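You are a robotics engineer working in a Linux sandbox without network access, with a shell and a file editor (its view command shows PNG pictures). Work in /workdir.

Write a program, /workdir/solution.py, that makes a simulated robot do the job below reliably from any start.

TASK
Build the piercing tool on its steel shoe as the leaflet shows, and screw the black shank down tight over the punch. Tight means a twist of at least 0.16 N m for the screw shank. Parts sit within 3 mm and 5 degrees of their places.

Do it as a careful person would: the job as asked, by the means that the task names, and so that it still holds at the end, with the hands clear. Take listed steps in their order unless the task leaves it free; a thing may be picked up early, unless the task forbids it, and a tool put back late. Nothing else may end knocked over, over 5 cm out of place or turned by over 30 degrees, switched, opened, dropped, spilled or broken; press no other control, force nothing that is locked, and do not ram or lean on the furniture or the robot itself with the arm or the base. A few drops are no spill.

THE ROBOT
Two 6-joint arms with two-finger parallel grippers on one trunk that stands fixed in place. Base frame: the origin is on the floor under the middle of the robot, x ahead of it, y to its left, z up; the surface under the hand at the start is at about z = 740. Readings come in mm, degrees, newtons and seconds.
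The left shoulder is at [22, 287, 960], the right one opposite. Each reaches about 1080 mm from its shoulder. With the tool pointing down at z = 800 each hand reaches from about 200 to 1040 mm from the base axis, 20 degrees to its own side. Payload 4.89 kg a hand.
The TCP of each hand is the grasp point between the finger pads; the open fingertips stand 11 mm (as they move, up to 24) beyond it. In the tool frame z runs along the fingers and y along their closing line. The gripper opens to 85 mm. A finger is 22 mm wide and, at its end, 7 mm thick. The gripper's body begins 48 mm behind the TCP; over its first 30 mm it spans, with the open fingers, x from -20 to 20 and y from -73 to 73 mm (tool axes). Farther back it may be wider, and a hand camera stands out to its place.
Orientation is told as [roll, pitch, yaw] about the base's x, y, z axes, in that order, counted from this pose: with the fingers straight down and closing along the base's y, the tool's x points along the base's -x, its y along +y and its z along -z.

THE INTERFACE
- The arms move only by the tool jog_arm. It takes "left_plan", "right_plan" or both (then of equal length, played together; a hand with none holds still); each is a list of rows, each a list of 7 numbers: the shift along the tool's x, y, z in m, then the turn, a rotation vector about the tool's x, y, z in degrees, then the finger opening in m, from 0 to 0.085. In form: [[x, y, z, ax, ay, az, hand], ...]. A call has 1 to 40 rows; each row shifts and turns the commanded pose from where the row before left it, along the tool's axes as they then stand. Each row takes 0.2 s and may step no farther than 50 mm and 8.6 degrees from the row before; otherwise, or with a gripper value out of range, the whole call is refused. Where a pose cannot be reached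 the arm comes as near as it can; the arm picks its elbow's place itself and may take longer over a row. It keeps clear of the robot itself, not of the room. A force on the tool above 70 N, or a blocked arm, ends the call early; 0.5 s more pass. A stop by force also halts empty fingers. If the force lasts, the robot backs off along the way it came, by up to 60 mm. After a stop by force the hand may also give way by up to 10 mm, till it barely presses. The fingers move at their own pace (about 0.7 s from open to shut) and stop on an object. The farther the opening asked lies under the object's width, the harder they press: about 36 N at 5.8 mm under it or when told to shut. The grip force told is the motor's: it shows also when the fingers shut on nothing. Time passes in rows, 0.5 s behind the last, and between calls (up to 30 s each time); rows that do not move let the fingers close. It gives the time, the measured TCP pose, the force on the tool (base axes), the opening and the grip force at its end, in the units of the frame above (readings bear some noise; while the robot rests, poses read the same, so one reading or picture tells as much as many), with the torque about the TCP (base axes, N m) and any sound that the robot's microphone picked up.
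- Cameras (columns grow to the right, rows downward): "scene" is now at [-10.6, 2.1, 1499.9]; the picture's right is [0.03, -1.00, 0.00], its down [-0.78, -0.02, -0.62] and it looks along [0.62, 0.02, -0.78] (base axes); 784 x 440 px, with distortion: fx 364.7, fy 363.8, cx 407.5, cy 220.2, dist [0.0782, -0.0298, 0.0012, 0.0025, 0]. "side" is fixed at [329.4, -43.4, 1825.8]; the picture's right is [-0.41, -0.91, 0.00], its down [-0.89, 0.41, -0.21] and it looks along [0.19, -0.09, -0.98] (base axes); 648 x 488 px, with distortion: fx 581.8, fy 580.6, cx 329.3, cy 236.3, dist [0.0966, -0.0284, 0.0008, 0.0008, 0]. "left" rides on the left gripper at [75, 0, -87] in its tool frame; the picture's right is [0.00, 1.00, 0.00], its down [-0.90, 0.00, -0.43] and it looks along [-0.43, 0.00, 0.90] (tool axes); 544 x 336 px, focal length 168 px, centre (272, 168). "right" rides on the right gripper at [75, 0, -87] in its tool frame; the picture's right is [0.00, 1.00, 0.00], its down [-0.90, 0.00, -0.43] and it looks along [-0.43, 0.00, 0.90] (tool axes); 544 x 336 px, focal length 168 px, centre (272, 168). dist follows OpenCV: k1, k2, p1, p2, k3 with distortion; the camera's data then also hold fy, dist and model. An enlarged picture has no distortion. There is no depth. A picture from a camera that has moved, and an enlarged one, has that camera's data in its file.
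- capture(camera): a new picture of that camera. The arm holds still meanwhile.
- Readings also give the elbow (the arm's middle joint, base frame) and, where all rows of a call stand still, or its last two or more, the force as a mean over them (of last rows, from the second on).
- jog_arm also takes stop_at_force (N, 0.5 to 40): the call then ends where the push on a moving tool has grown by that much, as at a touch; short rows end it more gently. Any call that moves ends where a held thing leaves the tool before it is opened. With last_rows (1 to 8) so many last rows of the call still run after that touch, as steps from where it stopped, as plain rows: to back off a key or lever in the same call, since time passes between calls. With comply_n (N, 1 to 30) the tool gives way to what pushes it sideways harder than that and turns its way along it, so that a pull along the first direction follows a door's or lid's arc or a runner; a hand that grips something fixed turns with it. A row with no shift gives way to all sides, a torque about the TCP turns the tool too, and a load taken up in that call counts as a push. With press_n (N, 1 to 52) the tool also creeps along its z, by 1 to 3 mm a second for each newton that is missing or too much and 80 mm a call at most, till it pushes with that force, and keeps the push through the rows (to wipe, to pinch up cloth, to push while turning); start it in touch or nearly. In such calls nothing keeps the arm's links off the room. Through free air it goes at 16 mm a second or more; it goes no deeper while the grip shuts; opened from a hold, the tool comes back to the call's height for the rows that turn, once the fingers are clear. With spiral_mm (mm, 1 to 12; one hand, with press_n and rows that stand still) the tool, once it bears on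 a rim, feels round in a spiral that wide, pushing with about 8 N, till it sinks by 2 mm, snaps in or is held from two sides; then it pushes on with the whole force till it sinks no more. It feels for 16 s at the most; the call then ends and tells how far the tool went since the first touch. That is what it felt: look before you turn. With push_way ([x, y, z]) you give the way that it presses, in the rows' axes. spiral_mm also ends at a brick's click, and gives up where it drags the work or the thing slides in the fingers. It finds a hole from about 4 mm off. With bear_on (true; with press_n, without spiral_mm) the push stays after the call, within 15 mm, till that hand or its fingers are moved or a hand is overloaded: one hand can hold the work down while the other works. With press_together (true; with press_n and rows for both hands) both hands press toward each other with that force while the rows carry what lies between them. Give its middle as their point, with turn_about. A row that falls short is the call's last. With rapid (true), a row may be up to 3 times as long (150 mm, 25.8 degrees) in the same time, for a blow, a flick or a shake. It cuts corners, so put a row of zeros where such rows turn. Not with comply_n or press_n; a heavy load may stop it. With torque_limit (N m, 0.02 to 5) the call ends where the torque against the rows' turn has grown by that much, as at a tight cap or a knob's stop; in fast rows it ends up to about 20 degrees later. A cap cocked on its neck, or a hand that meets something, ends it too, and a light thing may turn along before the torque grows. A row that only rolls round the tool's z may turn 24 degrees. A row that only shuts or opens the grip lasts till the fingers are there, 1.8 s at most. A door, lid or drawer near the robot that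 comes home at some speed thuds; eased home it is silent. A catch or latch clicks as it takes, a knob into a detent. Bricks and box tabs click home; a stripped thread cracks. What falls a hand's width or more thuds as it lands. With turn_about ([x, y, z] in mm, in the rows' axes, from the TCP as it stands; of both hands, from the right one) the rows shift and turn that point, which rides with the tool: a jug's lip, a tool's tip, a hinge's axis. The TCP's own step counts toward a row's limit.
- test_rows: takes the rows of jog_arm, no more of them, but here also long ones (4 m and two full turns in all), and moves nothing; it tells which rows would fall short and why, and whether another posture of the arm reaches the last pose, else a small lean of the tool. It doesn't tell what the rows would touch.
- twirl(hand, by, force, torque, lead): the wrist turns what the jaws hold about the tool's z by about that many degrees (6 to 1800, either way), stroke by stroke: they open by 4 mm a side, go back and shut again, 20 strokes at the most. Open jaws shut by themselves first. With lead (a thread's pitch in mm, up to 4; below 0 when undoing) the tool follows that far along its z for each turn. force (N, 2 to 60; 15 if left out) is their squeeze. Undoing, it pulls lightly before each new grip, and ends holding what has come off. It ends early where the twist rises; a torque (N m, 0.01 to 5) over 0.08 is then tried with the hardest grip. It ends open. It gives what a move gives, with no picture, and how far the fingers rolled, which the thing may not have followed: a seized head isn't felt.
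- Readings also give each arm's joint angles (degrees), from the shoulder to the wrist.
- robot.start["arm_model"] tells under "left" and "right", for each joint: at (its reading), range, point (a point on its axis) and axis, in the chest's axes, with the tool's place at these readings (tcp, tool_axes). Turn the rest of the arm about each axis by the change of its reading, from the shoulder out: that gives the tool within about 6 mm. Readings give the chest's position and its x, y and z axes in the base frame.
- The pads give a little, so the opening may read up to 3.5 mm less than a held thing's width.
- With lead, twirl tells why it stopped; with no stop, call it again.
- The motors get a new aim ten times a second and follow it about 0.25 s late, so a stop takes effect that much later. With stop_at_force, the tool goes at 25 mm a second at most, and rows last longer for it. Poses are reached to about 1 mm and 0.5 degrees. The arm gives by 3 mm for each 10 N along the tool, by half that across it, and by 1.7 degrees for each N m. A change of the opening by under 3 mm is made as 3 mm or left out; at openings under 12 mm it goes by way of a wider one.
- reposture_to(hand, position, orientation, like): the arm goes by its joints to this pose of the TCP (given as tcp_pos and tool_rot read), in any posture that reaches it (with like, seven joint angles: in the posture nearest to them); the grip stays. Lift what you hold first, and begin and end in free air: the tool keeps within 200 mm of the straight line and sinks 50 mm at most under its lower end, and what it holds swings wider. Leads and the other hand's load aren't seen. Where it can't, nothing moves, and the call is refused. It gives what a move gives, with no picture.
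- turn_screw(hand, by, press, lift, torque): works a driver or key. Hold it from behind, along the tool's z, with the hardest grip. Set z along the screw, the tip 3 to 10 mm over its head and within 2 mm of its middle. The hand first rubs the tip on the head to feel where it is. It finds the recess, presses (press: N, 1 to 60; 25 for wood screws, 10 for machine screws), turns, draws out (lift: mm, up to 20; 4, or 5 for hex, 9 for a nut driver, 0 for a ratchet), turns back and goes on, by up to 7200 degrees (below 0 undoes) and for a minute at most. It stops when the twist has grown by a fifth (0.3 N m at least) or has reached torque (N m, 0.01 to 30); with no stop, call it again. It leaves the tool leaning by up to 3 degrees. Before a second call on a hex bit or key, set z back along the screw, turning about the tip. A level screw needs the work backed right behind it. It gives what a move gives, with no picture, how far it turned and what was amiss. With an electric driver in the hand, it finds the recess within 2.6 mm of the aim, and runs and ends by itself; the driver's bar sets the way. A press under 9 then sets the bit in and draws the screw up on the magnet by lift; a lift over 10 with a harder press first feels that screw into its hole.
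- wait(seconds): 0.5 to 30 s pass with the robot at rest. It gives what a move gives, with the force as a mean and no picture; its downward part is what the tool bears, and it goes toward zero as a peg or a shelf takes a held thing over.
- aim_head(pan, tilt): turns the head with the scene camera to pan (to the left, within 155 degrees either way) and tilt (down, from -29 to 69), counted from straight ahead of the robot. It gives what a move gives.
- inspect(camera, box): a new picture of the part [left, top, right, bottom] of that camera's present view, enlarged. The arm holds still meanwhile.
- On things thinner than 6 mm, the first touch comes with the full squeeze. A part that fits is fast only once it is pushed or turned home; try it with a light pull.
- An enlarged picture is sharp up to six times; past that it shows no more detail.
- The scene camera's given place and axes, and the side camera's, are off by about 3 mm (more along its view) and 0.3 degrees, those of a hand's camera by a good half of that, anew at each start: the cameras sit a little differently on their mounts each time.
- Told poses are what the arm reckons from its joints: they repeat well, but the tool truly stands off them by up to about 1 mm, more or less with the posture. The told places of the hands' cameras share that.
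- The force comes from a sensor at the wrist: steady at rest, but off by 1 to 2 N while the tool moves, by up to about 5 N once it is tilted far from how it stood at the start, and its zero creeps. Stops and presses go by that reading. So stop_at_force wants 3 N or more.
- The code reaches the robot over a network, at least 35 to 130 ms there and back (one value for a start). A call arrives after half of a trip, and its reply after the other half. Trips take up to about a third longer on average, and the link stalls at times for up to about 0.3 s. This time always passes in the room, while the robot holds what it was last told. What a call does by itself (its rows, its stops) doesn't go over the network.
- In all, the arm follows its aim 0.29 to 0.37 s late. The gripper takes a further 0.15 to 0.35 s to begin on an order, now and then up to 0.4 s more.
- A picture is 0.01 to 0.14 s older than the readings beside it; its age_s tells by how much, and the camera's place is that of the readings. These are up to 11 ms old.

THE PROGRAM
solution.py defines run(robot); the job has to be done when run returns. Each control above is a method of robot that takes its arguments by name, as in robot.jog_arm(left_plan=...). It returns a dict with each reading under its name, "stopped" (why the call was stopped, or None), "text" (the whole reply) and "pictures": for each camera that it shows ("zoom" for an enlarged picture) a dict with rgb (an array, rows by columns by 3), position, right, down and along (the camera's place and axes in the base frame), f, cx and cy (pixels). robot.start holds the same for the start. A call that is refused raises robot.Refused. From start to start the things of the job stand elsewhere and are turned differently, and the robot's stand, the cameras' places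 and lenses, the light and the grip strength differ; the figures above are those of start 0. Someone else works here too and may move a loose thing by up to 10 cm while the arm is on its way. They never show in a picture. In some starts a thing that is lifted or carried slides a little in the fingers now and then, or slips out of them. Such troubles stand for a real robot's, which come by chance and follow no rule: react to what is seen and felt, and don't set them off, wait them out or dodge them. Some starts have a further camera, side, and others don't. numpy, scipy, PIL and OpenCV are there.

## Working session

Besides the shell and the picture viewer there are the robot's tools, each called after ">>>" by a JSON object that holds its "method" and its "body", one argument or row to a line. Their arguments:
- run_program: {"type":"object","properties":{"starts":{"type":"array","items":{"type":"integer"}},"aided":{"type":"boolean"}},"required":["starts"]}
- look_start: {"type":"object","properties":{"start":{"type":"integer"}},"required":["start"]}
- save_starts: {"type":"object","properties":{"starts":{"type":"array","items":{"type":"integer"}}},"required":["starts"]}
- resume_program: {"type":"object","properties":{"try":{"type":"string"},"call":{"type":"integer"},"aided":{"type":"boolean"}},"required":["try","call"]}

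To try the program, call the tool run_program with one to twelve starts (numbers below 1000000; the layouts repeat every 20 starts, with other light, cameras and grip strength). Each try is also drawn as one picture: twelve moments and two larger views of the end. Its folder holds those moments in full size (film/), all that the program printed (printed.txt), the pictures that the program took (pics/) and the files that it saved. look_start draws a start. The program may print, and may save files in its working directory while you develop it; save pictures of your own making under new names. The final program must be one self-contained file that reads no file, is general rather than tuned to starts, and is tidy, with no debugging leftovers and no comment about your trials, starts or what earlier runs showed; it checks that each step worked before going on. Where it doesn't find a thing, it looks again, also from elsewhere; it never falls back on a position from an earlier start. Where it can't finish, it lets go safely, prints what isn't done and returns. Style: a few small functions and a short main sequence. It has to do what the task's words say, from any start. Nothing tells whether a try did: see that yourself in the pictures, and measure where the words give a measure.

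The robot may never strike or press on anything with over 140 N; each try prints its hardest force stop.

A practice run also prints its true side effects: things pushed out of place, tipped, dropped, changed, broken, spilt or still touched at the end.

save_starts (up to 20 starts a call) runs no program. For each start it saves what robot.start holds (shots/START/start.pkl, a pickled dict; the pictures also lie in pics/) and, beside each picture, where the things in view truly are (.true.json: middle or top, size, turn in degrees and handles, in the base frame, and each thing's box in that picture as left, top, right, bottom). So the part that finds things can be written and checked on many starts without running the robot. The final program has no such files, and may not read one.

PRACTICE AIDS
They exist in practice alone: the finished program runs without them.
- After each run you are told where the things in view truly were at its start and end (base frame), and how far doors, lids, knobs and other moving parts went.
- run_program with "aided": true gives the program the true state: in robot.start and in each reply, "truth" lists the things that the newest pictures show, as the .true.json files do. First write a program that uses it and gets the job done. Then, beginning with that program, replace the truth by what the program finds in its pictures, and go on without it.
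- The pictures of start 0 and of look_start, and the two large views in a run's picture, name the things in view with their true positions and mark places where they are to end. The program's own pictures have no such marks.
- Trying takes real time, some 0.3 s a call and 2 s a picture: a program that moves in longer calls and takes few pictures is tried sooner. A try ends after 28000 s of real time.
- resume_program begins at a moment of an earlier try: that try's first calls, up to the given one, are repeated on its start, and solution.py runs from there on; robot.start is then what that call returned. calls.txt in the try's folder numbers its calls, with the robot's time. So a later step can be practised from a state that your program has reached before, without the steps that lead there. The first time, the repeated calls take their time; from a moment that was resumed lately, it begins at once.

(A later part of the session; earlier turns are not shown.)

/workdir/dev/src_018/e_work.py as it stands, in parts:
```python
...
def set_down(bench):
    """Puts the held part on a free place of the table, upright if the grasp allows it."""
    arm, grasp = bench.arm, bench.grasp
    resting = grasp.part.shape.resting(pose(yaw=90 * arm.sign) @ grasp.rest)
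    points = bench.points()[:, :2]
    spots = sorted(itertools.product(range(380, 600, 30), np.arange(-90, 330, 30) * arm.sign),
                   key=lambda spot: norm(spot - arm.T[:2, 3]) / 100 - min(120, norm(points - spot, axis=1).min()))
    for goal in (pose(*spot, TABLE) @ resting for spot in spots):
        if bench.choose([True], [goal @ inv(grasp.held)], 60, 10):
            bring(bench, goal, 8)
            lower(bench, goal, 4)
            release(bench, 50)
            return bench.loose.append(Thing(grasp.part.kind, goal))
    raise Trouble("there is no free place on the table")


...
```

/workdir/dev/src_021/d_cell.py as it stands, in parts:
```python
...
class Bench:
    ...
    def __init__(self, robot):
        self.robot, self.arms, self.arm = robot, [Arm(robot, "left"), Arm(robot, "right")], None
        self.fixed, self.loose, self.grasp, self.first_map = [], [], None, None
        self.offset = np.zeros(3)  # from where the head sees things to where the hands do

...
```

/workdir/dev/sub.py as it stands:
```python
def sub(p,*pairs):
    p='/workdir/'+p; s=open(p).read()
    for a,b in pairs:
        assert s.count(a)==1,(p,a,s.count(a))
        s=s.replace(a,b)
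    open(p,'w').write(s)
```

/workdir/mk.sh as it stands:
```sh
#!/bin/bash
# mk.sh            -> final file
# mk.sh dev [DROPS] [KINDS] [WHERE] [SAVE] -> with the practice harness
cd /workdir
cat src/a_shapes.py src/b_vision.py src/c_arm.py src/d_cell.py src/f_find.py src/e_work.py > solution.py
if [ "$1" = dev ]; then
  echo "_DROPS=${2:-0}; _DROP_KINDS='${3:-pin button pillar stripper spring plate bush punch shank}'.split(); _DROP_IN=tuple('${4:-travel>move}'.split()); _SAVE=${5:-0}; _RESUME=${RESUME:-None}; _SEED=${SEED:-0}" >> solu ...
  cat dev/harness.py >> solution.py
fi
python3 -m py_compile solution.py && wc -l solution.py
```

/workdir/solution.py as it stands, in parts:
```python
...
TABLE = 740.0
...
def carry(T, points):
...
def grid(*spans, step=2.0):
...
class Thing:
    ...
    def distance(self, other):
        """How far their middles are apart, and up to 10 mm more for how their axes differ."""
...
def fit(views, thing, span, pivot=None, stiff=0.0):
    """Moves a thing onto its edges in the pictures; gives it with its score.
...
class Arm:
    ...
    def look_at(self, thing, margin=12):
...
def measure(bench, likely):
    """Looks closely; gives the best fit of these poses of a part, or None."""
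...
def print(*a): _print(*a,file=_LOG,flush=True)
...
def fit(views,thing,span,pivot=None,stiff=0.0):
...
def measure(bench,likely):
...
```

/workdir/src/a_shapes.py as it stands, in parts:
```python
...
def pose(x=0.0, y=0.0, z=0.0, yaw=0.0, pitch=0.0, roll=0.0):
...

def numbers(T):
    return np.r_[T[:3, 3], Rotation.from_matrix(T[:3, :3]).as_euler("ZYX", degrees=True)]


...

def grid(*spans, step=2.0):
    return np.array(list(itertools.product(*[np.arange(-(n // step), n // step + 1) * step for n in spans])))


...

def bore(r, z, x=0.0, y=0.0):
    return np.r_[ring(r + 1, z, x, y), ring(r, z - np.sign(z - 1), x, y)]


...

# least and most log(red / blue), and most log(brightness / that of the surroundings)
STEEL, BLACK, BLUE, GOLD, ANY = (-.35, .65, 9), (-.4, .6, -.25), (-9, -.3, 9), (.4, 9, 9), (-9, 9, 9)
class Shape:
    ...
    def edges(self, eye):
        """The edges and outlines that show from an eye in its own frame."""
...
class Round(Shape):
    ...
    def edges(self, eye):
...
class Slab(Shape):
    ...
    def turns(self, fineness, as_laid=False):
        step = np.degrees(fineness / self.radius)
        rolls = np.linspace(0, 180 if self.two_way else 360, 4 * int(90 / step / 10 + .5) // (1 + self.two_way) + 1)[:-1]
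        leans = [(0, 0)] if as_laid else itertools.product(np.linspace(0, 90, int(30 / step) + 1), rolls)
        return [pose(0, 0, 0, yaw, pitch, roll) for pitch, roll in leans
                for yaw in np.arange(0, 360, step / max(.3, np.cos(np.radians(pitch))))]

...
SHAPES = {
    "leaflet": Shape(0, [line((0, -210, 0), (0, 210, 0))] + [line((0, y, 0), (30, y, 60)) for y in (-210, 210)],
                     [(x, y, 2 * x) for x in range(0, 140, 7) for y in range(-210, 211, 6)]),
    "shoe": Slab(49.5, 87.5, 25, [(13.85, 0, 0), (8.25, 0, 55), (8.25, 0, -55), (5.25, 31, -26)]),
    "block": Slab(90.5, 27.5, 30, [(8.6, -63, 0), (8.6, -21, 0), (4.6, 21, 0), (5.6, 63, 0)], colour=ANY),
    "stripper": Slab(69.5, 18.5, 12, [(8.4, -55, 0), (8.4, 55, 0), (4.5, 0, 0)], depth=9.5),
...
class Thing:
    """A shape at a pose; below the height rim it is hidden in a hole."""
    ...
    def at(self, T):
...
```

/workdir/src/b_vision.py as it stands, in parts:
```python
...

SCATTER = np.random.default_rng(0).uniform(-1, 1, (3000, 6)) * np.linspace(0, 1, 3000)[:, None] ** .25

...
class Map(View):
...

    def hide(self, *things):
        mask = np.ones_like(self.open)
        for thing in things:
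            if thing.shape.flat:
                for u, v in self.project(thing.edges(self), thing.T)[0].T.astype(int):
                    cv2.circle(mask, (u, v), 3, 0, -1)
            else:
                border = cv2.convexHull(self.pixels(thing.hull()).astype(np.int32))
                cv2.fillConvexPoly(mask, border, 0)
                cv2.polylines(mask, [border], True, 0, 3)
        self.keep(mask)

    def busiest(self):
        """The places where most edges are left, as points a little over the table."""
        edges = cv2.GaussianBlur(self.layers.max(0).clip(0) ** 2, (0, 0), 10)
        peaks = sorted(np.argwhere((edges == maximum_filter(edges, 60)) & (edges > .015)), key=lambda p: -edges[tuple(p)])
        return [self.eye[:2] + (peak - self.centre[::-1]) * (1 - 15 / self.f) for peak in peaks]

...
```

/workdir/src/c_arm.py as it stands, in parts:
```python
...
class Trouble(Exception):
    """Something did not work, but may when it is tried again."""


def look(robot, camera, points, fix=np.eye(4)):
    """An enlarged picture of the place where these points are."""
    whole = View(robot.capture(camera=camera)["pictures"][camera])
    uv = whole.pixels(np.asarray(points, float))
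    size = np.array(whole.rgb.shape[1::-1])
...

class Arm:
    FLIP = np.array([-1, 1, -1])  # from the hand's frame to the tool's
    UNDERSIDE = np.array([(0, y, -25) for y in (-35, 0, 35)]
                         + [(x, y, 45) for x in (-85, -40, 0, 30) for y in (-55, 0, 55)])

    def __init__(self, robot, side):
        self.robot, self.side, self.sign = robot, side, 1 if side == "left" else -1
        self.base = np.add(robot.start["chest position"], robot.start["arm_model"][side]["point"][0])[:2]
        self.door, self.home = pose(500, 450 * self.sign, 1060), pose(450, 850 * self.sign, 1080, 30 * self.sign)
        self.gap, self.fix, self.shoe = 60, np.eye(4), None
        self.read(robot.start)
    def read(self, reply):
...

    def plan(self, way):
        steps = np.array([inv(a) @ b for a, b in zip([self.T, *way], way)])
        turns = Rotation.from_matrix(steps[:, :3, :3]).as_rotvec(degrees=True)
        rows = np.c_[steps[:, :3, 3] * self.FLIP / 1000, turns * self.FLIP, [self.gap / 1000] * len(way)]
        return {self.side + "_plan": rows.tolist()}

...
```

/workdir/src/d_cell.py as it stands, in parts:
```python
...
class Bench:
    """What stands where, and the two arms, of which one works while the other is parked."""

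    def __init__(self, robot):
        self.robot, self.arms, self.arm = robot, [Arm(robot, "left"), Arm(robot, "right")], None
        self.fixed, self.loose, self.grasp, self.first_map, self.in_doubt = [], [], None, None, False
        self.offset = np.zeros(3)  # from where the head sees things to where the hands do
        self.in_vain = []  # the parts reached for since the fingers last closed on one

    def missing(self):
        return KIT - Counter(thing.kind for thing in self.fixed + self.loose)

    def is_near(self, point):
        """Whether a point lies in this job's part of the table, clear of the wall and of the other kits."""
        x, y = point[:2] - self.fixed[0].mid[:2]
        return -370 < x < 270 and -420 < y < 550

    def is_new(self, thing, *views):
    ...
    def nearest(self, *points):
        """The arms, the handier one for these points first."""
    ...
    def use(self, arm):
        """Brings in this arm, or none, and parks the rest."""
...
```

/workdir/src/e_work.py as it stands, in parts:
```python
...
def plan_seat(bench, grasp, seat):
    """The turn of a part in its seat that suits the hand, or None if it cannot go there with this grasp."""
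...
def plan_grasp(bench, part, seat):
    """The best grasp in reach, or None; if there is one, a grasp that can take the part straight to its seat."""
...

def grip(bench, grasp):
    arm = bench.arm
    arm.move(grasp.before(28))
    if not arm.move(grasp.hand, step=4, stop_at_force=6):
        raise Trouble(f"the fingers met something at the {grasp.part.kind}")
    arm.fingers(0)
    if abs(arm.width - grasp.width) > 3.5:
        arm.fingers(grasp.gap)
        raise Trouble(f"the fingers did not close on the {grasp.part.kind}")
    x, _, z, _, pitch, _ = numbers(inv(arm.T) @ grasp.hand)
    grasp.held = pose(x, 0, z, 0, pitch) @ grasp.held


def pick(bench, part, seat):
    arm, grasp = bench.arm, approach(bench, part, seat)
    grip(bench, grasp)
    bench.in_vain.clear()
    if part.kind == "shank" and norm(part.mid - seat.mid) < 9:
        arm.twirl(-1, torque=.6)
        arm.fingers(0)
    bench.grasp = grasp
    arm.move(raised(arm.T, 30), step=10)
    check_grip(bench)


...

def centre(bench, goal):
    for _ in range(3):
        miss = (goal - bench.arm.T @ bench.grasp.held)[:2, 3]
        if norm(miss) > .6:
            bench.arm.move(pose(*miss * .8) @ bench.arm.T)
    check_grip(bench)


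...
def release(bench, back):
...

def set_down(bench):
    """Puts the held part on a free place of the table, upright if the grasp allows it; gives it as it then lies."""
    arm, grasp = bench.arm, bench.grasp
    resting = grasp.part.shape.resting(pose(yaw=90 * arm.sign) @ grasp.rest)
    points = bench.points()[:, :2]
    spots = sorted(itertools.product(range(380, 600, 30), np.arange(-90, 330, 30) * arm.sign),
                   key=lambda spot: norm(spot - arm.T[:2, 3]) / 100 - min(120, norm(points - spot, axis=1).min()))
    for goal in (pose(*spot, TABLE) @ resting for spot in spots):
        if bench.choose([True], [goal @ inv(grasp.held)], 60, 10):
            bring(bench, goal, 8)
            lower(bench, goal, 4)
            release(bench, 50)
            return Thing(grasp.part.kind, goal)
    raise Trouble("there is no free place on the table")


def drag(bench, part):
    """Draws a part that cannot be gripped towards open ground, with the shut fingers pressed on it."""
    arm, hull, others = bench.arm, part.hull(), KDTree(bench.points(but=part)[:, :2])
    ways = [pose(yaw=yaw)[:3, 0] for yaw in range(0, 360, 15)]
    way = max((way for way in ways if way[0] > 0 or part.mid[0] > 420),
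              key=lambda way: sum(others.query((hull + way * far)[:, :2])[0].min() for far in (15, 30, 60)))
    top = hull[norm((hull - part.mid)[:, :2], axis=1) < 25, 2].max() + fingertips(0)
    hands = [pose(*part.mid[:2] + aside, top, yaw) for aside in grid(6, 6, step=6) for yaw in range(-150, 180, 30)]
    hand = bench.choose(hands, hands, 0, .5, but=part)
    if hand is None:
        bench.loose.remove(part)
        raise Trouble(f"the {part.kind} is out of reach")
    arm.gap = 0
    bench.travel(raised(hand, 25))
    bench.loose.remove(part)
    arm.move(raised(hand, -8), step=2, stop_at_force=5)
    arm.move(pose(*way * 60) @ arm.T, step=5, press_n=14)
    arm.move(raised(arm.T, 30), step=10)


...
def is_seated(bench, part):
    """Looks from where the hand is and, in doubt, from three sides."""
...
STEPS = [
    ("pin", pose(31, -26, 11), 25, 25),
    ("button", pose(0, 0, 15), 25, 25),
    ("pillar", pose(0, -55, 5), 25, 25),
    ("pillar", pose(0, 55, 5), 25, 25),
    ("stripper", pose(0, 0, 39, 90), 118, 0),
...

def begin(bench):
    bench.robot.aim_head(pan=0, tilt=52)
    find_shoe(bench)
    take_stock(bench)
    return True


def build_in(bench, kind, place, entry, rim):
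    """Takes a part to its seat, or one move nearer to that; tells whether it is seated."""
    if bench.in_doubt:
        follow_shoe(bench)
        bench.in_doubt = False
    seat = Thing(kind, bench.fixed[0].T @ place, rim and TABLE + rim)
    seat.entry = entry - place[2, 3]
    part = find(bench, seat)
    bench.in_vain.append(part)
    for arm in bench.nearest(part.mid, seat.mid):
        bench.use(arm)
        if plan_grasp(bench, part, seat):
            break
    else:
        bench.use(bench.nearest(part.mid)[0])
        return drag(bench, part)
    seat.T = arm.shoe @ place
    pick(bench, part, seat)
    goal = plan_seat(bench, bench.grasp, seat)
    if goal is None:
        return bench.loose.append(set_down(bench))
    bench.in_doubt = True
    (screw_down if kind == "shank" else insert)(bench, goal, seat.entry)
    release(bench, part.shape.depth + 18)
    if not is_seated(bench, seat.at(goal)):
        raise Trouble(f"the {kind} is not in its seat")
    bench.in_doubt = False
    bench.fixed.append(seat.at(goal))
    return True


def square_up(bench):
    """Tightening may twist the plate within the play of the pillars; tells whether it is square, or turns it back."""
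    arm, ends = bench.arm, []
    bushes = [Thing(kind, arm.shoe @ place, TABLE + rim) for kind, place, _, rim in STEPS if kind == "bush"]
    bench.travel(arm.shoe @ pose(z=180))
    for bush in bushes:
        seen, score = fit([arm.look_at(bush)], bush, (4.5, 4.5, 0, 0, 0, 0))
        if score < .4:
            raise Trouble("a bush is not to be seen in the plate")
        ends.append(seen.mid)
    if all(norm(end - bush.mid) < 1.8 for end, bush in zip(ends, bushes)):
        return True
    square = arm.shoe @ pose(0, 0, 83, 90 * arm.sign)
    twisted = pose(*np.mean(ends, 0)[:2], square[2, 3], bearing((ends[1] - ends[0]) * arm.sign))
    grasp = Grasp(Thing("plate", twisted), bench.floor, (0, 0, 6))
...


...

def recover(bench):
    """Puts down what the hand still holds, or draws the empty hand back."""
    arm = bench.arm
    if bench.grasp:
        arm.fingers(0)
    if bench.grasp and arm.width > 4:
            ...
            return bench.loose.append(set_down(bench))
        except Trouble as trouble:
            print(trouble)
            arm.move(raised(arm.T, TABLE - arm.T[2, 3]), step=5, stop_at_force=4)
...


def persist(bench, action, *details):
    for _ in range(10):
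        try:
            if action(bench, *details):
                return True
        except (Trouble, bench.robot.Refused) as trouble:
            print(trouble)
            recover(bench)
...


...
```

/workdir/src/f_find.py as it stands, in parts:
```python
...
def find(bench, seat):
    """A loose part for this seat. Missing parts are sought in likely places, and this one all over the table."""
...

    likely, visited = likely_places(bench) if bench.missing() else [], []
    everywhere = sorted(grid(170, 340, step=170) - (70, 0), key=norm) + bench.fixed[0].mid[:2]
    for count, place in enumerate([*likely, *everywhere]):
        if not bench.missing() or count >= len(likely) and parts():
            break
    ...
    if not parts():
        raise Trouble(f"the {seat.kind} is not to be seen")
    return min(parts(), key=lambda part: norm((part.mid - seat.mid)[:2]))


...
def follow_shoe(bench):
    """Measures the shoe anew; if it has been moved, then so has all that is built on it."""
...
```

```bash
cd /workdir; for r in 025_start38; do echo == $r; grep -E "GRASP plate|plate 0|FLIP|TWIST|SHOE|TROUBLE|^=====|EXAM.*YES|MATCH|CRASH|END|square" runs/$r/log.txt | cut -c1-200 | awk '/^=====/{h=$0;next} {if(h){print h;h=""} print}' | head -70; done
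```

```text
== 025_start38
  STOCK plate 0.80 [ 782 -126  747] err=[-0.1 -0.4  0. ] tilt=0
  FIT#46 approach plate 0.82 [ 782.  -128.4  740. ] tilt 0 yaw 90.8 moved=[-0.2 -2.9  0. ] err=[0.  2.4 0. ] tilt=0
  GRASP plate tilt 0 hand [ 782 -139  766   91  -28    0] rest 90 width 43 direct False gap 57
  FIT#54 bring plate 0.57 [ 469.4 -145.2  842.6] tilt 91 yaw 79.0 moved=[-0.2 -2.1  1.2] err=[-0.4 -1.8 -7.5] tilt=90 WRONG
  FIT#62 approach plate 0.77 [ 470.7 -143.3  813.5] tilt 90 yaw -90.2 moved=[ 0.7 -0.3  0. ] err=[ 0.3 -2.7 -3.5] tilt=90
  GRASP plate tilt 90 hand [ 471 -145  824  -90  -28    0] rest 180 width 43 direct False gap 57
  FIT#70 bring plate 0.52 [ 469.9 -151.3  790.4] tilt 179 yaw 89.8 moved=[-0.3 -1.4  0.8] err=[ 0.1  1.3 -9.4] tilt=180 WRONG
FLIPPED [ 470. -150.  755.]
===== pin #74
  STOCK plate 0.72 [ 478 -151  747] err=[-7.7  1.5  0. ] tilt=180 WRONG
  MATCH plate 0.94 [ 470 -149  754] 179 | 0.37 [ 470 -204  746] 0 | 0.29 [ 440 -153  758] 93 err=[-0.2  0.3 -7.5] tilt=180 WRONG (56 s)
  EXAM#102 plate YES 0.90 [ 470 -149  755] tilt 180 err=[-0.   0.3 -8. ] tilt=180 WRONG 0.90@180 0.90@180 0.89@178 0.89@180 0.70@2
===== plate #268
  FIT#273 approach plate 0.84 [ 470.2 -148.5  762. ] tilt 180 yaw -89.9 moved=[0.2 0.8 0. ] err=[-0.2 -0.5 -8. ] tilt=180 WRONG
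  GRASP plate tilt 180 hand [ 470 -155  766   90  -28    0] rest 90 width 43 direct False gap 57
  FIT#281 bring plate 0.70 [470.1 -83.1 842.4] tilt 90 yaw 123.5 moved=[-0.2  0.6  0.3] err=[-0.1 -3.9 -4.4] tilt=90
===== plate #288
  FIT#293 approach plate 0.73 [469.2 -82.8 813.5] tilt 90 yaw 90.2 moved=[-0.7  0.2  0. ] err=[ 0.7 -4.2 -3.5] tilt=90
  GRASP plate tilt 90 hand [ 469 -104  824   90  -28    0] rest 0 width 43 direct False gap 57
  FIT#301 bring plate 0.54 [469.2 -88.8 768.1] tilt 1 yaw 89.8 moved=[-0.6  1.5  0.8] err=[-0.3 -1.2 -1.1] tilt=0
===== plate #306
  FIT#313 approach plate 0.84 [470.  -91.6 740. ] tilt 0 yaw 89.6 moved=[ 0.  -1.6  0. ] err=[-0.   0.6  0. ] tilt=0
  GRASP plate tilt 0 hand [470 -92 765  90   0   0] rest 0 width 43 direct True gap 57
  FIT#321 bring plate 0.73 [684.6 -25.1 883.2] tilt 0 yaw 89.9 moved=[-0.4  0.  -0. ] err=[ 0.4  0.1 -0.2] tilt=0
  FIT#330 is_seated plate 0.71 [685.3 -24.4 823.1] tilt 0 yaw 90.0 moved=[0.5 0.5 0.1] err=[-0.3 -0.6 -0.1] tilt=0
===== shank #437
   #461 r t=868 square_up>travel>move p=[685.2, -26.3, 915.5] r=[-0.1, 0.0, -90.1] F=[0.9, -0.2, 0.8] w=57.6 
  GRASP plate tilt 0 hand [685 -26 851 -90   0   0] rest 0 width 43 direct True gap 57
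   #462 r t=869 square_up>grip>grip>move p=[685.1, -24.8, 872.9] r=[-0.1, 0.0, -90.0] F=[0.4, 0.0, 0.6] w=57.6 
   #463 r t=872 square_up>grip>grip>move p=[685.1, -25.8, 851.1] r=[0.0, 0.0, -89.5] F=[0.9, 0.1, 0.9] w=57.6 
   #464 r t=873 square_up>grip>grip>fingers p=[685.1, -25.8, 851.2] r=[0.0, 0.0, -89.5] F=[0.9, 0.1, 0.8] w=44.0 
   #465 r t=874 square_up>move p=[685.1, -25.9, 851.2] r=[0.0, 0.0, -86.7] F=[1.0, 0.1, 0.9] w=44.0 
   #466 r t=876 square_up>release>fingers p=[685.1, -25.8, 851.2] r=[0.0, 0.0, -86.2] F=[1.1, 0.2, 1.4] w=56.8 
   #467 r t=878 square_up>release>move p=[685.3, -25.8, 911.1] r=[0.0, 0.0, -86.2] F=[1.1, 0.4, 0.1] w=56.8 
TWISTED
   #468 r t=882 square_up>square_up>travel>move p=[684.9, -26.1, 920.0] r=[0.3, -0.2, 0.2] F=[0.3, 0.2, 1.3] w=56.8 
  FIT#470 square_up bush 0.66 [688.3 -80.2 824. ] tilt 0 yaw 0.1 moved=[3.1 0.5 0. ] err=[-0.3  1.2  0.5] tilt=1
  FIT#472 square_up bush 0.76 [682.2  30.2 824. ] tilt 0 yaw 0.1 moved=[-2.8  0.9  0. ] err=[-0.2 -0.2  0.5] tilt=0
   #473 r t=886 square_up>square_up>travel>move p=[685.4, -24.9, 915.1] r=[-0.2, -0.4, -86.6] F=[0.4, 0.1, 1.1] w=56.8 
  GRASP plate tilt 0 hand [685 -25 851 -87   0   0] rest 0 width 43 direct True gap 57
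   #474 r t=888 square_up>square_up>grip>grip>move p=[685.7, -24.3, 873.0] r=[0.2, 0.0, -87.1] F=[0.3, -0.1, 0.7] w=56.8 
   #475 r t=890 square_up>square_up>grip>grip>move p=[685.3, -25.4, 851.7] r=[0.1, 0.0, -86.6] F=[0.9, 0.0, 0.8] w=56.8 
   #476 r t=892 square_up>square_up>grip>grip>fingers p=[685.2, -25.4, 851.8] r=[0.1, 0.0, -86.6] F=[0.8, 0.1, 0.8] w=44.0 
   #477 r t=893 square_up>square_up>move p=[685.2, -25.2, 851.8] r=[0.1, 0.0, -89.8] F=[1.7, 0.7, 0.9] w=44.0 
   #478 r t=894 square_up>square_up>release>fingers p=[685.1, -26.4, 851.9] r=[0.1, 0.0, -89.8] F=[0.9, 0.4, 0.9] w=56.8 
   #479 r t=896 square_up>square_up>release>move p=[684.6, -26.4, 911.2] r=[0.1, 0.0, -89.8] F=[0.8, 0.1, -0.3] w=56.8 
   #480 r t=900 square_up>square_up>travel>move p=[685.5, -25.2, 920.6] r=[0.0, 0.2, 0.0] F=[0.8, 0.1, 0.9] w=56.8 
  FIT#482 square_up bush 0.72 [685.6 -80.7 824. ] tilt 0 yaw 0.1 moved=[0.4 0.  0. ] err=[-0.6  1.7 -0.5] tilt=0
  FIT#484 square_up bush 0.76 [685.7  29.9 824. ] tilt 0 yaw 0.1 moved=[0.7 0.6 0. ] err=[-0.7  0.1 -0.5] tilt=0
END 485 582 s real 175 s cpu
```

```bash
cd /workdir && python3 - <<'E'
exec(open('dev/sub.py').read())
sub('src/c_arm.py',
('''    """Something did not work, but may when it is tried again."""

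''','''    """Something did not work, but may when it is tried again."""


class Lost(Trouble):
    """A part is nowhere to be seen."""

'''))
sub('src/d_cell.py',
('''        """Whether a point lies in this job's part of the table, clear of the wall and of the other kits."""
        x, y = point[:2] - self.fixed[0].mid[:2]
        return -370 < x < 270 and -420 < y < 550
''','''        """Whether a point lies in this job's part of the table, clear of the wall, the leaflet and the other kits."""
        shoe, leaflet = self.fixed[:2]
        x, y = point[:2] - shoe.mid[:2]
        behind, aside, _ = carry(inv(leaflet.T), (*point[:2], TABLE))
        return -370 < x < 270 and -420 < y < 550 and (behind < 10 or abs(aside) > 230)
'''))
sub('src/f_find.py',
('''    everywhere = sorted(grid(170, 340, step=170) - (70, 0), key=norm) + bench.fixed[0].mid[:2]
    for count, place in enumerate([*likely, *everywhere]):
''','''    raster = sorted(grid(170, 340, step=170), key=norm) + bench.fixed[0].mid[:2]
    for count, place in enumerate([*likely, *raster - (70, 0), *raster + (15, 85)]):
'''),
('raise Trouble(f"the {seat.kind} is not to be seen")','raise Lost(f"the {seat.kind} is not to be seen")'))
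sub('src/e_work.py',
('''        except Trouble as trouble:
''','''        except (Trouble, bench.robot.Refused) as trouble:
'''),
('''def persist(bench, action, *details):
''','''def persist(bench, action, *details):
    """Repeats an action until it tells that it is done; gives up after ten goes, or when a part is lost."""
'''),
('''            recover(bench)
    return False
''','''            recover(bench)
            if isinstance(trouble, Lost):
                break
    return False
'''))
E
./mk.sh; python3 -m pyflakes solution.py; python3 -m pycodestyle --max-line-length=120 solution.py | head; awk 'length>120{print FILENAME": "FNR": "length}' src/*.py; grep -n -B3 "^# ------" solution.py | cut -c1-100
```

```text
1225 solution.py
src/a_shapes.py: 157: 121
src/b_vision.py: 162: 122
18-TABLE = 740.0
19-
20-
21:# ---------------------------------------------------------------- poses
--
52-    return np.degrees(np.arctan2(vector[1], vector[0]))
53-
54-
55:# ---------------------------------------------------------------- parts
--
222-
223-
224-
225:# ---------------------------------------------------------------- vision
--
429-    points = itertools.product(*[np.arange(a + 40, b + 30, 80) for a, b in zip(chart.low, chart.
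430-    turns = shape.turns(3.5, as_laid=True)
431-    return search([chart], kind, [(np.array(point), turns) for point in points], grid(40, 40, 0)
432:# ---------------------------------------------------------------- arms
--
541-
542-
543-
544:# ---------------------------------------------------------------- grasps
--
598-        yield group([(0, y, shape.height / 2) for y in (0, -8, 8)], 0, sideways)
599-
600-
601:# ---------------------------------------------------------------- the bench
--
688-        rated.sort(key=lambda entry: entry[0])
689-        return next((option for _, option, hand in rated if self.arm.reaches(raised(hand, rise),
690-
691:# ---------------------------------------------------------------- finding things
--
914-            arm.shoe = move @ arm.shoe
915-
916-
917:# ---------------------------------------------------------------- handling
--
1096-    return seen is not None and norm((seen.mid - part.mid)[:2]) < 4.5 and -7 < seen.mid[2] - pa
1097-
1098-
1099:# ---------------------------------------------------------------- the job
python3.13: No module named pyflakes
python3.13: No module named pycodestyle
```

```bash
cd /workdir && python3 - <<'E'
exec(open('dev/sub.py').read())
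sub('src/a_shapes.py',
('''        rolls = np.linspace(0, 180 if self.two_way else 360, 4 * int(90 / step / 10 + .5) // (1 + self.two_way) + 1)[:-1]
''','''        rolls = np.arange(0, 180 if self.two_way else 360, 90 / round(9 / step))
'''),
('''def numbers(T):
''','''def numbers(T):
    """The x, y, z, yaw, pitch and roll of a pose."""
'''),
('''def grid(*spans, step=2.0):
''','''def grid(*spans, step=2.0):
    """Points a step apart that reach up to these spans to either side of the origin."""
'''),
('''def bore(r, z, x=0.0, y=0.0):
''','''def bore(r, z, x=0.0, y=0.0):
    """The chamfered mouth of a hole, in the underside (z = 0) or in the top."""
'''),
('''# least and most log''','''# colours: least and most log'''))
sub('src/b_vision.py',
('''        peaks = sorted(np.argwhere((edges == maximum_filter(edges, 60)) & (edges > .015)), key=lambda p: -edges[tuple(p)])
''','''        peaks = np.argwhere((edges == maximum_filter(edges, 60)) & (edges > .015))
        peaks = sorted(peaks, key=lambda peak: -edges[tuple(peak)])
'''),
('''    def hide(self, *things):
''','''    def hide(self, *things):
        """Leaves out the edges that these things account for."""
'''),
('''SCATTER = np''','''# starting offsets for fits with many degrees of freedom
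SCATTER = np'''))
sub('src/c_arm.py',
('''class Arm:
''','''class Arm:
    """One arm: T is its hand's pose, gap the opening asked for, and shoe the shoe's pose as this arm reckons it."""
'''),
('''    def plan(self, way):
''','''    def plan(self, way):
        """The robot's rows for these poses."""
'''))
sub('src/d_cell.py',
('''    """What stands where, and the two arms, of which one works while the other is parked."""
''','''    """What stands where, and the two arms, of which one works while the other is parked.

    fixed: the shoe, the leaflet and the seated parts; loose: the parts that wait, as far as they are known.
    """
'''),
('''        self.fixed, self.loose, self.grasp, self.first_map, self.in_doubt = [], [], None, None, False
''','''        self.fixed, self.loose, self.grasp, self.first_map = [], [], None, None
'''),
('''        self.in_vain = []  # the parts reached for since the fingers last closed on one
''','''        self.in_vain = []  # the parts reached for since the fingers last closed on one
        self.in_doubt = False  # whether a part has missed its seat since the shoe was last measured
'''))
sub('src/e_work.py',
('''def grip(bench, grasp):
''','''def grip(bench, grasp):
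    """Goes down over a part, shuts the fingers and checks its width."""
'''),
('''def pick(bench, part, seat):
''','''def pick(bench, part, seat):
    """Grips and lifts a part; a shank that sits on its thread is unscrewed first."""
'''),
('''def centre(bench, goal):
''','''def centre(bench, goal):
    """Shifts the held part until it is right over its goal."""
'''),
('''def begin(bench):
''','''class Seat(Thing):
    """A part at its place on the shoe; entry is the height over that at which it begins to go in."""

    def __init__(self, shoe, kind, place, entry, rim):
        super().__init__(kind, shoe @ place, rim and TABLE + rim)
        self.entry = entry - place[2, 3]


def begin(bench):
'''),
('''    bushes = [Thing(kind, arm.shoe @ place, TABLE + rim) for kind, place, _, rim in STEPS if kind == "bush"]
''','''    bushes = [Seat(arm.shoe, *step) for step in STEPS if step[0] == "bush"]
'''),
('''            return bench.loose.append(set_down(bench))
        except''','''            set_down(bench)
            return
        except'''),
('''upright if the grasp allows it; gives it as it then lies."""''','''upright if the grasp allows it."""'''),
('''            return Thing(grasp.part.kind, goal)
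''','''            bench.loose.append(Thing(grasp.part.kind, goal))
            return
'''))
s=open('src/e_work.py').read()
a=s.index('def build_in('); b=s.index('def square_up(')
s=s[:a]+'''def ready_arm(bench, part, seat):
    """Brings in an arm that can grip the part; tells whether there is one."""
    for arm in bench.nearest(part.mid, seat.mid):
        bench.use(arm)
        if plan_grasp(bench, part, seat):
            return True
    return False


def put_in(bench, seat, goal):
    """Seats the held part, lets go and checks it."""
    bench.in_doubt = True
    (screw_down if seat.kind == "shank" else insert)(bench, goal, seat.entry)
    release(bench, seat.shape.depth + 18)
    if not is_seated(bench, seat.at(goal)):
        raise Trouble(f"the {seat.kind} is not in its seat")
    bench.fixed.append(seat.at(goal))
    bench.in_doubt = False


def build_in(bench, *step):
    """Takes a part to its seat, or one move nearer to that; tells whether it is seated."""
    if bench.in_doubt:
        follow_shoe(bench)
    seat = Seat(bench.fixed[0].T, *step)
    part = find(bench, seat)
    bench.in_vain.append(part)
    if not ready_arm(bench, part, seat):
        drag(bench, part)
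        return False
    seat = Seat(bench.arm.shoe, *step)
    pick(bench, part, seat)
    goal = plan_seat(bench, bench.grasp, seat)
    if goal is None:
        set_down(bench)
        return False
    put_in(bench, seat, goal)
    return True


'''+s[b:]
open('src/e_work.py','w').write(s)
sub('src/e_work.py',('''    arm, hull, others = bench.arm, part.hull(),''','''    bench.use(bench.nearest(part.mid)[0])
    arm, hull, others = bench.arm, part.hull(),'''))
sub('src/f_find.py',('''            arm.shoe = move @ arm.shoe
''','''            arm.shoe = move @ arm.shoe
    bench.in_doubt = False
'''))
sub('mk.sh',('cat src/a_shapes.py src/b_vision.py src/c_arm.py src/d_cell.py src/f_find.py src/e_work.py > solution.py',
'''python3 -c "open('solution.py','w').write('\\n\\n\\n'.join(open(f'src/{f}.py').read().strip() for f in 'a_shapes b_vision c_arm d_cell f_find e_work'.split())+'\\n')"'''))
E
./mk.sh; python3 - <<'E'
import ast,re,collections
s=open('/workdir/solution.py').read(); t=ast.parse(s)
words=collections.Counter(re.findall(r'[A-Za-z_]\w*',s))
defs=[n.name for n in ast.walk(t) if isinstance(n,(ast.FunctionDef,ast.ClassDef))]+[a.asname or a.name for n in ast.walk(t) if isinstance(n,(ast.Import,ast.ImportFrom)) for a in n.names]+[n.id for n in ast.walk(t) if isinstance(n,ast.Name) and isinstance(n.ctx,ast.Store)]+[n.attr for n in ast.walk(t) if isinstance(n,ast.Attribute) and isinstance(n.ctx,ast.Store)]
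print('once:',{d for d in defs if words[d]<2})
print('long:',[i+1 for i,l in enumerate(s.split('\n')) if len(l)>120], 'triple blank', len(re.findall(r'\n\n\n\n',s)))
import numpy as np
exec(s)
for k in ('plate','stripper','block','shoe'):
    for f in (7,3.5):
        sh=SHAPES[k]; step=np.degrees(f/sh.radius); print(k,f,round(step,1),4*int(90/step/10+.5)//(1+sh.two_way),len(np.arange(0,180 if sh.two_way else 360,90/round(9/step))))
E
sed -n '/^# ---.* handling/,$p' solution.py
```

```text
1261 solution.py
once: {'run'}
long: [] triple blank 0
plate 7 5.3 8 8
plate 3.5 2.6 12 12
stripper 7 5.6 4 4
stripper 3.5 2.8 6 6
block 7 4.2 4 4
block 3.5 2.1 8 8
shoe 7 4.0 4 4
shoe 3.5 2.0 8 8
# ---------------------------------------------------------------- handling

def plan_seat(bench, grasp, seat):
    """The turn of a part in its seat that suits the hand, or None if it cannot go there with this grasp."""
    goals = [seat.T @ pose(yaw=yaw) for yaw in range(0, 360, 180 if seat.shape.flat else 15) if grasp.is_direct]
    return bench.choose(goals, [goal @ inv(grasp.held) for goal in goals], grasp.width + 12, .1, seat.entry + 25)


def plan_grasp(bench, part, seat):
    """The best grasp in reach, or None; if there is one, a grasp that can take the part straight to its seat."""
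    found = []
    for least, spare in ((3, 14), (1, 7), (.1, 7)):
        for group in filter(None, grasps(part, bench.floor)):
            gap = group[0].width + spare
            if grasp := bench.choose(group, [grasp.hand for grasp in group], gap, least, but=part):
                grasp.gap = gap
                found.append(grasp)
                if not grasp.is_direct:
                    return found[0]
                if plan_seat(bench, grasp, seat) is not None:
                    return grasp
    return found[0] if found else None


def approach(bench, part, seat):
    """Brings the open hand before a part and looks at it closely; gives the grasp."""
    arm = bench.arm
    turn = 4 if part.shape.flat else 10 if 30 < tilt(part.T) < 150 else 0
    for _ in range(3):
        grasp = plan_grasp(bench, part, seat)
        if not grasp:
            raise Trouble(f"the {part.kind} cannot be gripped")
        arm.gap = grasp.gap
        bench.travel(grasp.before(50))
        seen, score = fit([arm.look_at(part, 14)], grasp.part, (9, 9, 0, turn, 0, 0))
        bench.loose.remove(part)
        if score < (.45 if part.shape.flat else .3):
            raise Trouble(f"the {part.kind} is not where it was seen")
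        grasp.hand = seen.T @ inv(grasp.held)
        if norm(seen.mid - part.mid) < 4:
            break
        bench.loose.append(part := seen)
    else:
        raise Trouble(f"the {part.kind} does not lie still")
    return grasp


def grip(bench, grasp):
    """Goes down over a part, shuts the fingers and checks its width."""
    arm = bench.arm
    arm.move(grasp.before(28))
    if not arm.move(grasp.hand, step=4, stop_at_force=6):
        raise Trouble(f"the fingers met something at the {grasp.part.kind}")
    arm.fingers(0)
    if abs(arm.width - grasp.width) > 3.5:
        arm.fingers(grasp.gap)
        raise Trouble(f"the fingers did not close on the {grasp.part.kind}")
    x, _, z, _, pitch, _ = numbers(inv(arm.T) @ grasp.hand)
    grasp.held = pose(x, 0, z, 0, pitch) @ grasp.held


def pick(bench, part, seat):
    """Grips and lifts a part; a shank that sits on its thread is unscrewed first."""
    arm, grasp = bench.arm, approach(bench, part, seat)
    grip(bench, grasp)
    bench.in_vain.clear()
    if part.kind == "shank" and norm(part.mid - seat.mid) < 9:
        arm.twirl(-1, torque=.6)
        arm.fingers(0)
    bench.grasp = grasp
    arm.move(raised(arm.T, 30), step=10)
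    check_grip(bench)


def check_grip(bench):
    if bench.arm.width < 4:
        raise Trouble(f"the {bench.grasp.part.kind} has slipped out of the fingers")


def bring(bench, goal, height):
    """Carries the held part to that height over its goal, allowing for how it has slid in the fingers."""
    arm, grasp = bench.arm, bench.grasp
    bench.travel(raised(goal, height + 20) @ inv(grasp.held))
    check_grip(bench)
    part = Thing(grasp.part.kind, arm.T @ grasp.held)
    seen, score = fit([arm.look_at(part)], part, (0, 1.5, 7.5, 0, 6, 0), arm.T @ pose(z=-18), stiff=.03)
    if score > .4:
        grasp.held = inv(arm.T) @ seen.T
    arm.move(raised(goal, height) @ inv(grasp.held), step=5, stop_at_force=8)
    centre(bench, goal)


def centre(bench, goal):
    """Shifts the held part until it is right over its goal."""
    for _ in range(3):
        miss = (goal - bench.arm.T @ bench.grasp.held)[:2, 3]
        if norm(miss) > .6:
            bench.arm.move(pose(*miss * .8) @ bench.arm.T)
    check_grip(bench)


def lower(bench, goal, force):
    """Lowers the held part until it bears on something; gives its height over the goal."""
    def height():
        return (bench.arm.T @ bench.grasp.held - goal)[2, 3]

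    if height() > -2:
        bench.arm.move(raised(bench.arm.T, -height() - 3), step=2, stop_at_force=force)
    check_grip(bench)
    return height()


def release(bench, back):
    arm, bench.grasp = bench.arm, None
    arm.fingers(min(85, arm.width + 12))
    arm.move(arm.T @ pose(z=back), step=12)


def set_down(bench):
    """Puts the held part on a free place of the table, upright if the grasp allows it."""
    arm, grasp = bench.arm, bench.grasp
    resting = grasp.part.shape.resting(pose(yaw=90 * arm.sign) @ grasp.rest)
    points = bench.points()[:, :2]
    spots = sorted(itertools.product(range(380, 600, 30), np.arange(-90, 330, 30) * arm.sign),
                   key=lambda spot: norm(spot - arm.T[:2, 3]) / 100 - min(120, norm(points - spot, axis=1).min()))
    for goal in (pose(*spot, TABLE) @ resting for spot in spots):
        if bench.choose([True], [goal @ inv(grasp.held)], 60, 10):
            bring(bench, goal, 8)
            lower(bench, goal, 4)
            release(bench, 50)
            bench.loose.append(Thing(grasp.part.kind, goal))
            return
    raise Trouble("there is no free place on the table")


def drag(bench, part):
    """Draws a part that cannot be gripped towards open ground, with the shut fingers pressed on it."""
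    bench.use(bench.nearest(part.mid)[0])
    arm, hull, others = bench.arm, part.hull(), KDTree(bench.points(but=part)[:, :2])
    ways = [pose(yaw=yaw)[:3, 0] for yaw in range(0, 360, 15)]
    way = max((way for way in ways if way[0] > 0 or part.mid[0] > 420),
              key=lambda way: sum(others.query((hull + way * far)[:, :2])[0].min() for far in (15, 30, 60)))
    top = hull[norm((hull - part.mid)[:, :2], axis=1) < 25, 2].max() + fingertips(0)
    hands = [pose(*part.mid[:2] + aside, top, yaw) for aside in grid(6, 6, step=6) for yaw in range(-150, 180, 30)]
    hand = bench.choose(hands, hands, 0, .5, but=part)
    if hand is None:
        bench.loose.remove(part)
        raise Trouble(f"the {part.kind} is out of reach")
    arm.gap = 0
    bench.travel(raised(hand, 25))
    bench.loose.remove(part)
    arm.move(raised(hand, -8), step=2, stop_at_force=5)
    arm.move(pose(*way * 60) @ arm.T, step=5, press_n=14)
    arm.move(raised(arm.T, 30), step=10)


def insert(bench, goal, entry):
    """Lowers the held part into its seat, feeling for the way in where it catches."""
    arm = bench.arm
    bring(bench, goal, entry + 5)
    for attempt in range(7):
        if lower(bench, goal, 6) < 5.5 or lower(bench, goal, 8) < 5.5:
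            return
        if attempt % 2:
            arm.move(raised(arm.T, 3))
            centre(bench, goal)
        elif attempt < 6:
            arm.feel()
    arm.move(raised(arm.T, (goal - arm.T @ bench.grasp.held)[2, 3] + entry + 10), step=8)
    raise Trouble(f"the {bench.grasp.part.kind} does not go in")


def screw_down(bench, goal, entry):
    insert(bench, raised(goal, THREAD), entry - THREAD)
    bench.grasp = None
    if "rose to the torque" not in bench.arm.twirl(1, torque=.25):
        raise Trouble("the shank does not get tight")


def is_seated(bench, part):
    """Looks from where the hand is and, in doubt, from three sides."""
    seen, score = fit([bench.arm.look_at(part)], part, (1.5, 1.5, 6, 0, 0, 0), stiff=.03)
    if score < .5 or abs(seen.mid[2] - part.mid[2]) > 2:
        seen = measure(bench, [part])
    return seen is not None and norm((seen.mid - part.mid)[:2]) < 4.5 and -7 < seen.mid[2] - part.mid[2] < 3


# ---------------------------------------------------------------- the job

THREAD = 6.4  # how far the shank sinks as it is screwed down
# kind, its foot's place on the shoe, the height at which it begins to enter, and that of the hole's rim
STEPS = [
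    ("pin", pose(31, -26, 11), 25, 25),
    ("button", pose(0, 0, 15), 25, 25),
    ("pillar", pose(0, -55, 5), 25, 25),
    ("pillar", pose(0, 55, 5), 25, 25),
    ("stripper", pose(0, 0, 39, 90), 118, 0),
    ("spring", pose(0, -55, 51), 118, 0),
    ("spring", pose(0, 55, 51), 118, 0),
    ("plate", pose(0, 0, 83, 90), 118, 0),
    ("bush", pose(0, -55, 84), 118, 97),
    ("bush", pose(0, 55, 84), 118, 97),
    ("punch", pose(0, 0, 43), 105, 104),
    ("shank", pose(0, 0, 97), 117, 0),
]


class Seat(Thing):
    """A part at its place on the shoe; entry is the height over that at which it begins to go in."""

    def __init__(self, shoe, kind, place, entry, rim):
        super().__init__(kind, shoe @ place, rim and TABLE + rim)
        self.entry = entry - place[2, 3]


def begin(bench):
    bench.robot.aim_head(pan=0, tilt=52)
    find_shoe(bench)
    take_stock(bench)
    return True


def ready_arm(bench, part, seat):
    """Brings in an arm that can grip the part; tells whether there is one."""
    for arm in bench.nearest(part.mid, seat.mid):
        bench.use(arm)
        if plan_grasp(bench, part, seat):
            return True
    return False


def put_in(bench, seat, goal):
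    """Seats the held part, lets go and checks it."""
    bench.in_doubt = True
    (screw_down if seat.kind == "shank" else insert)(bench, goal, seat.entry)
    release(bench, seat.shape.depth + 18)
    if not is_seated(bench, seat.at(goal)):
        raise Trouble(f"the {seat.kind} is not in its seat")
    bench.fixed.append(seat.at(goal))
    bench.in_doubt = False


def build_in(bench, *step):
    """Takes a part to its seat, or one move nearer to that; tells whether it is seated."""
    if bench.in_doubt:
        follow_shoe(bench)
    seat = Seat(bench.fixed[0].T, *step)
    part = find(bench, seat)
    bench.in_vain.append(part)
    if not ready_arm(bench, part, seat):
        drag(bench, part)
        return False
    seat = Seat(bench.arm.shoe, *step)
    pick(bench, part, seat)
    goal = plan_seat(bench, bench.grasp, seat)
    if goal is None:
        set_down(bench)
        return False
    put_in(bench, seat, goal)
    return True


def square_up(bench):
    """Tightening may twist the plate within the play of the pillars; tells whether it is square, or turns it back."""
    arm, ends = bench.arm, []
    bushes = [Seat(arm.shoe, *step) for step in STEPS if step[0] == "bush"]
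    bench.travel(arm.shoe @ pose(z=180))
    for bush in bushes:
        seen, score = fit([arm.look_at(bush)], bush, (4.5, 4.5, 0, 0, 0, 0))
        if score < .4:
            raise Trouble("a bush is not to be seen in the plate")
        ends.append(seen.mid)
    if all(norm(end - bush.mid) < 1.8 for end, bush in zip(ends, bushes)):
        return True
    square = arm.shoe @ pose(0, 0, 83, 90 * arm.sign)
    twisted = pose(*np.mean(ends, 0)[:2], square[2, 3], bearing((ends[1] - ends[0]) * arm.sign))
    grasp = Grasp(Thing("plate", twisted), bench.floor, (0, 0, 6))
    arm.gap = grasp.gap = grasp.width + 14
    bench.travel(grasp.before(70))
    grip(bench, grasp)
    arm.move(square @ inv(grasp.held), step=1)
    release(bench, 60)
    return False


def withdraw(bench):
    bench.use(None)
    return True


def recover(bench):
    """Puts down what the hand still holds, or draws the empty hand back."""
    arm = bench.arm
    if bench.grasp:
        arm.fingers(0)
    if bench.grasp and arm.width > 4:
        try:
            set_down(bench)
            return
        except (Trouble, bench.robot.Refused) as trouble:
            print(trouble)
            arm.move(raised(arm.T, TABLE - arm.T[2, 3]), step=5, stop_at_force=4)
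            release(bench, 0)
    bench.grasp = None
    if arm and arm.T[2, 3] < 950:
        arm.move(arm.T @ pose(z=40), step=10)


def persist(bench, action, *details):
    """Repeats an action until it tells that it is done; gives up after ten goes, or when a part is lost."""
    for _ in range(10):
        try:
            if action(bench, *details):
                return True
        except (Trouble, bench.robot.Refused) as trouble:
            print(trouble)
            recover(bench)
            if isinstance(trouble, Lost):
                break
    return False


def run(robot):
    bench, steps = Bench(robot), list(STEPS)
    if persist(bench, begin):
        while steps and persist(bench, build_in, *steps[0]):
            steps.pop(0)
    if steps:
        print("not done:", ", ".join(step[0] for step in steps))
    elif not persist(bench, square_up):
        print("not done: setting the plate square")
    persist(bench, withdraw)
```

```bash
cd /workdir && python3 - <<'E'
exec(open('dev/sub.py').read())
sub('src/e_work.py',
('''def is_seated(bench, part):
    """Looks from where the hand is and, in doubt, from three sides."""
    seen, score = fit([bench.arm.look_at(part)], part, (1.5, 1.5, 6, 0, 0, 0), stiff=.03)
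    if score < .5 or abs(seen.mid[2] - part.mid[2]) > 2:
        seen = measure(bench, [part])
    return seen is not None and norm((seen.mid - part.mid)[:2]) < 4.5 and -7 < seen.mid[2] - part.mid[2] < 3
''','''def sits_in(part, seat):
    miss = part.mid - seat.mid
    return norm(miss[:2]) < 4.5 and miss[2] < 3 and part.distance(seat) < 8


def is_seated(bench, seat):
    """Looks at a part in its seat from where the hand is and, in doubt, from three sides."""
    seen, score = fit([bench.arm.look_at(seat)], seat, (1.5, 1.5, 6, 0, 0, 0), stiff=.03)
    if score < .5 or abs(seen.mid[2] - seat.mid[2]) > 2:
        seen = measure(bench, [seat])
    return seen is not None and sits_in(seen, seat)
'''),
('''    bench.in_vain.append(part)
''','''    if sits_in(part, seat) and part.kind != "shank":
        bench.loose.remove(part)
        bench.fixed.append(seat)
        return True
    bench.in_vain.append(part)
'''))
E
./mk.sh; cp solution.py dev/final_a.py
```

```text
1270 solution.py
```

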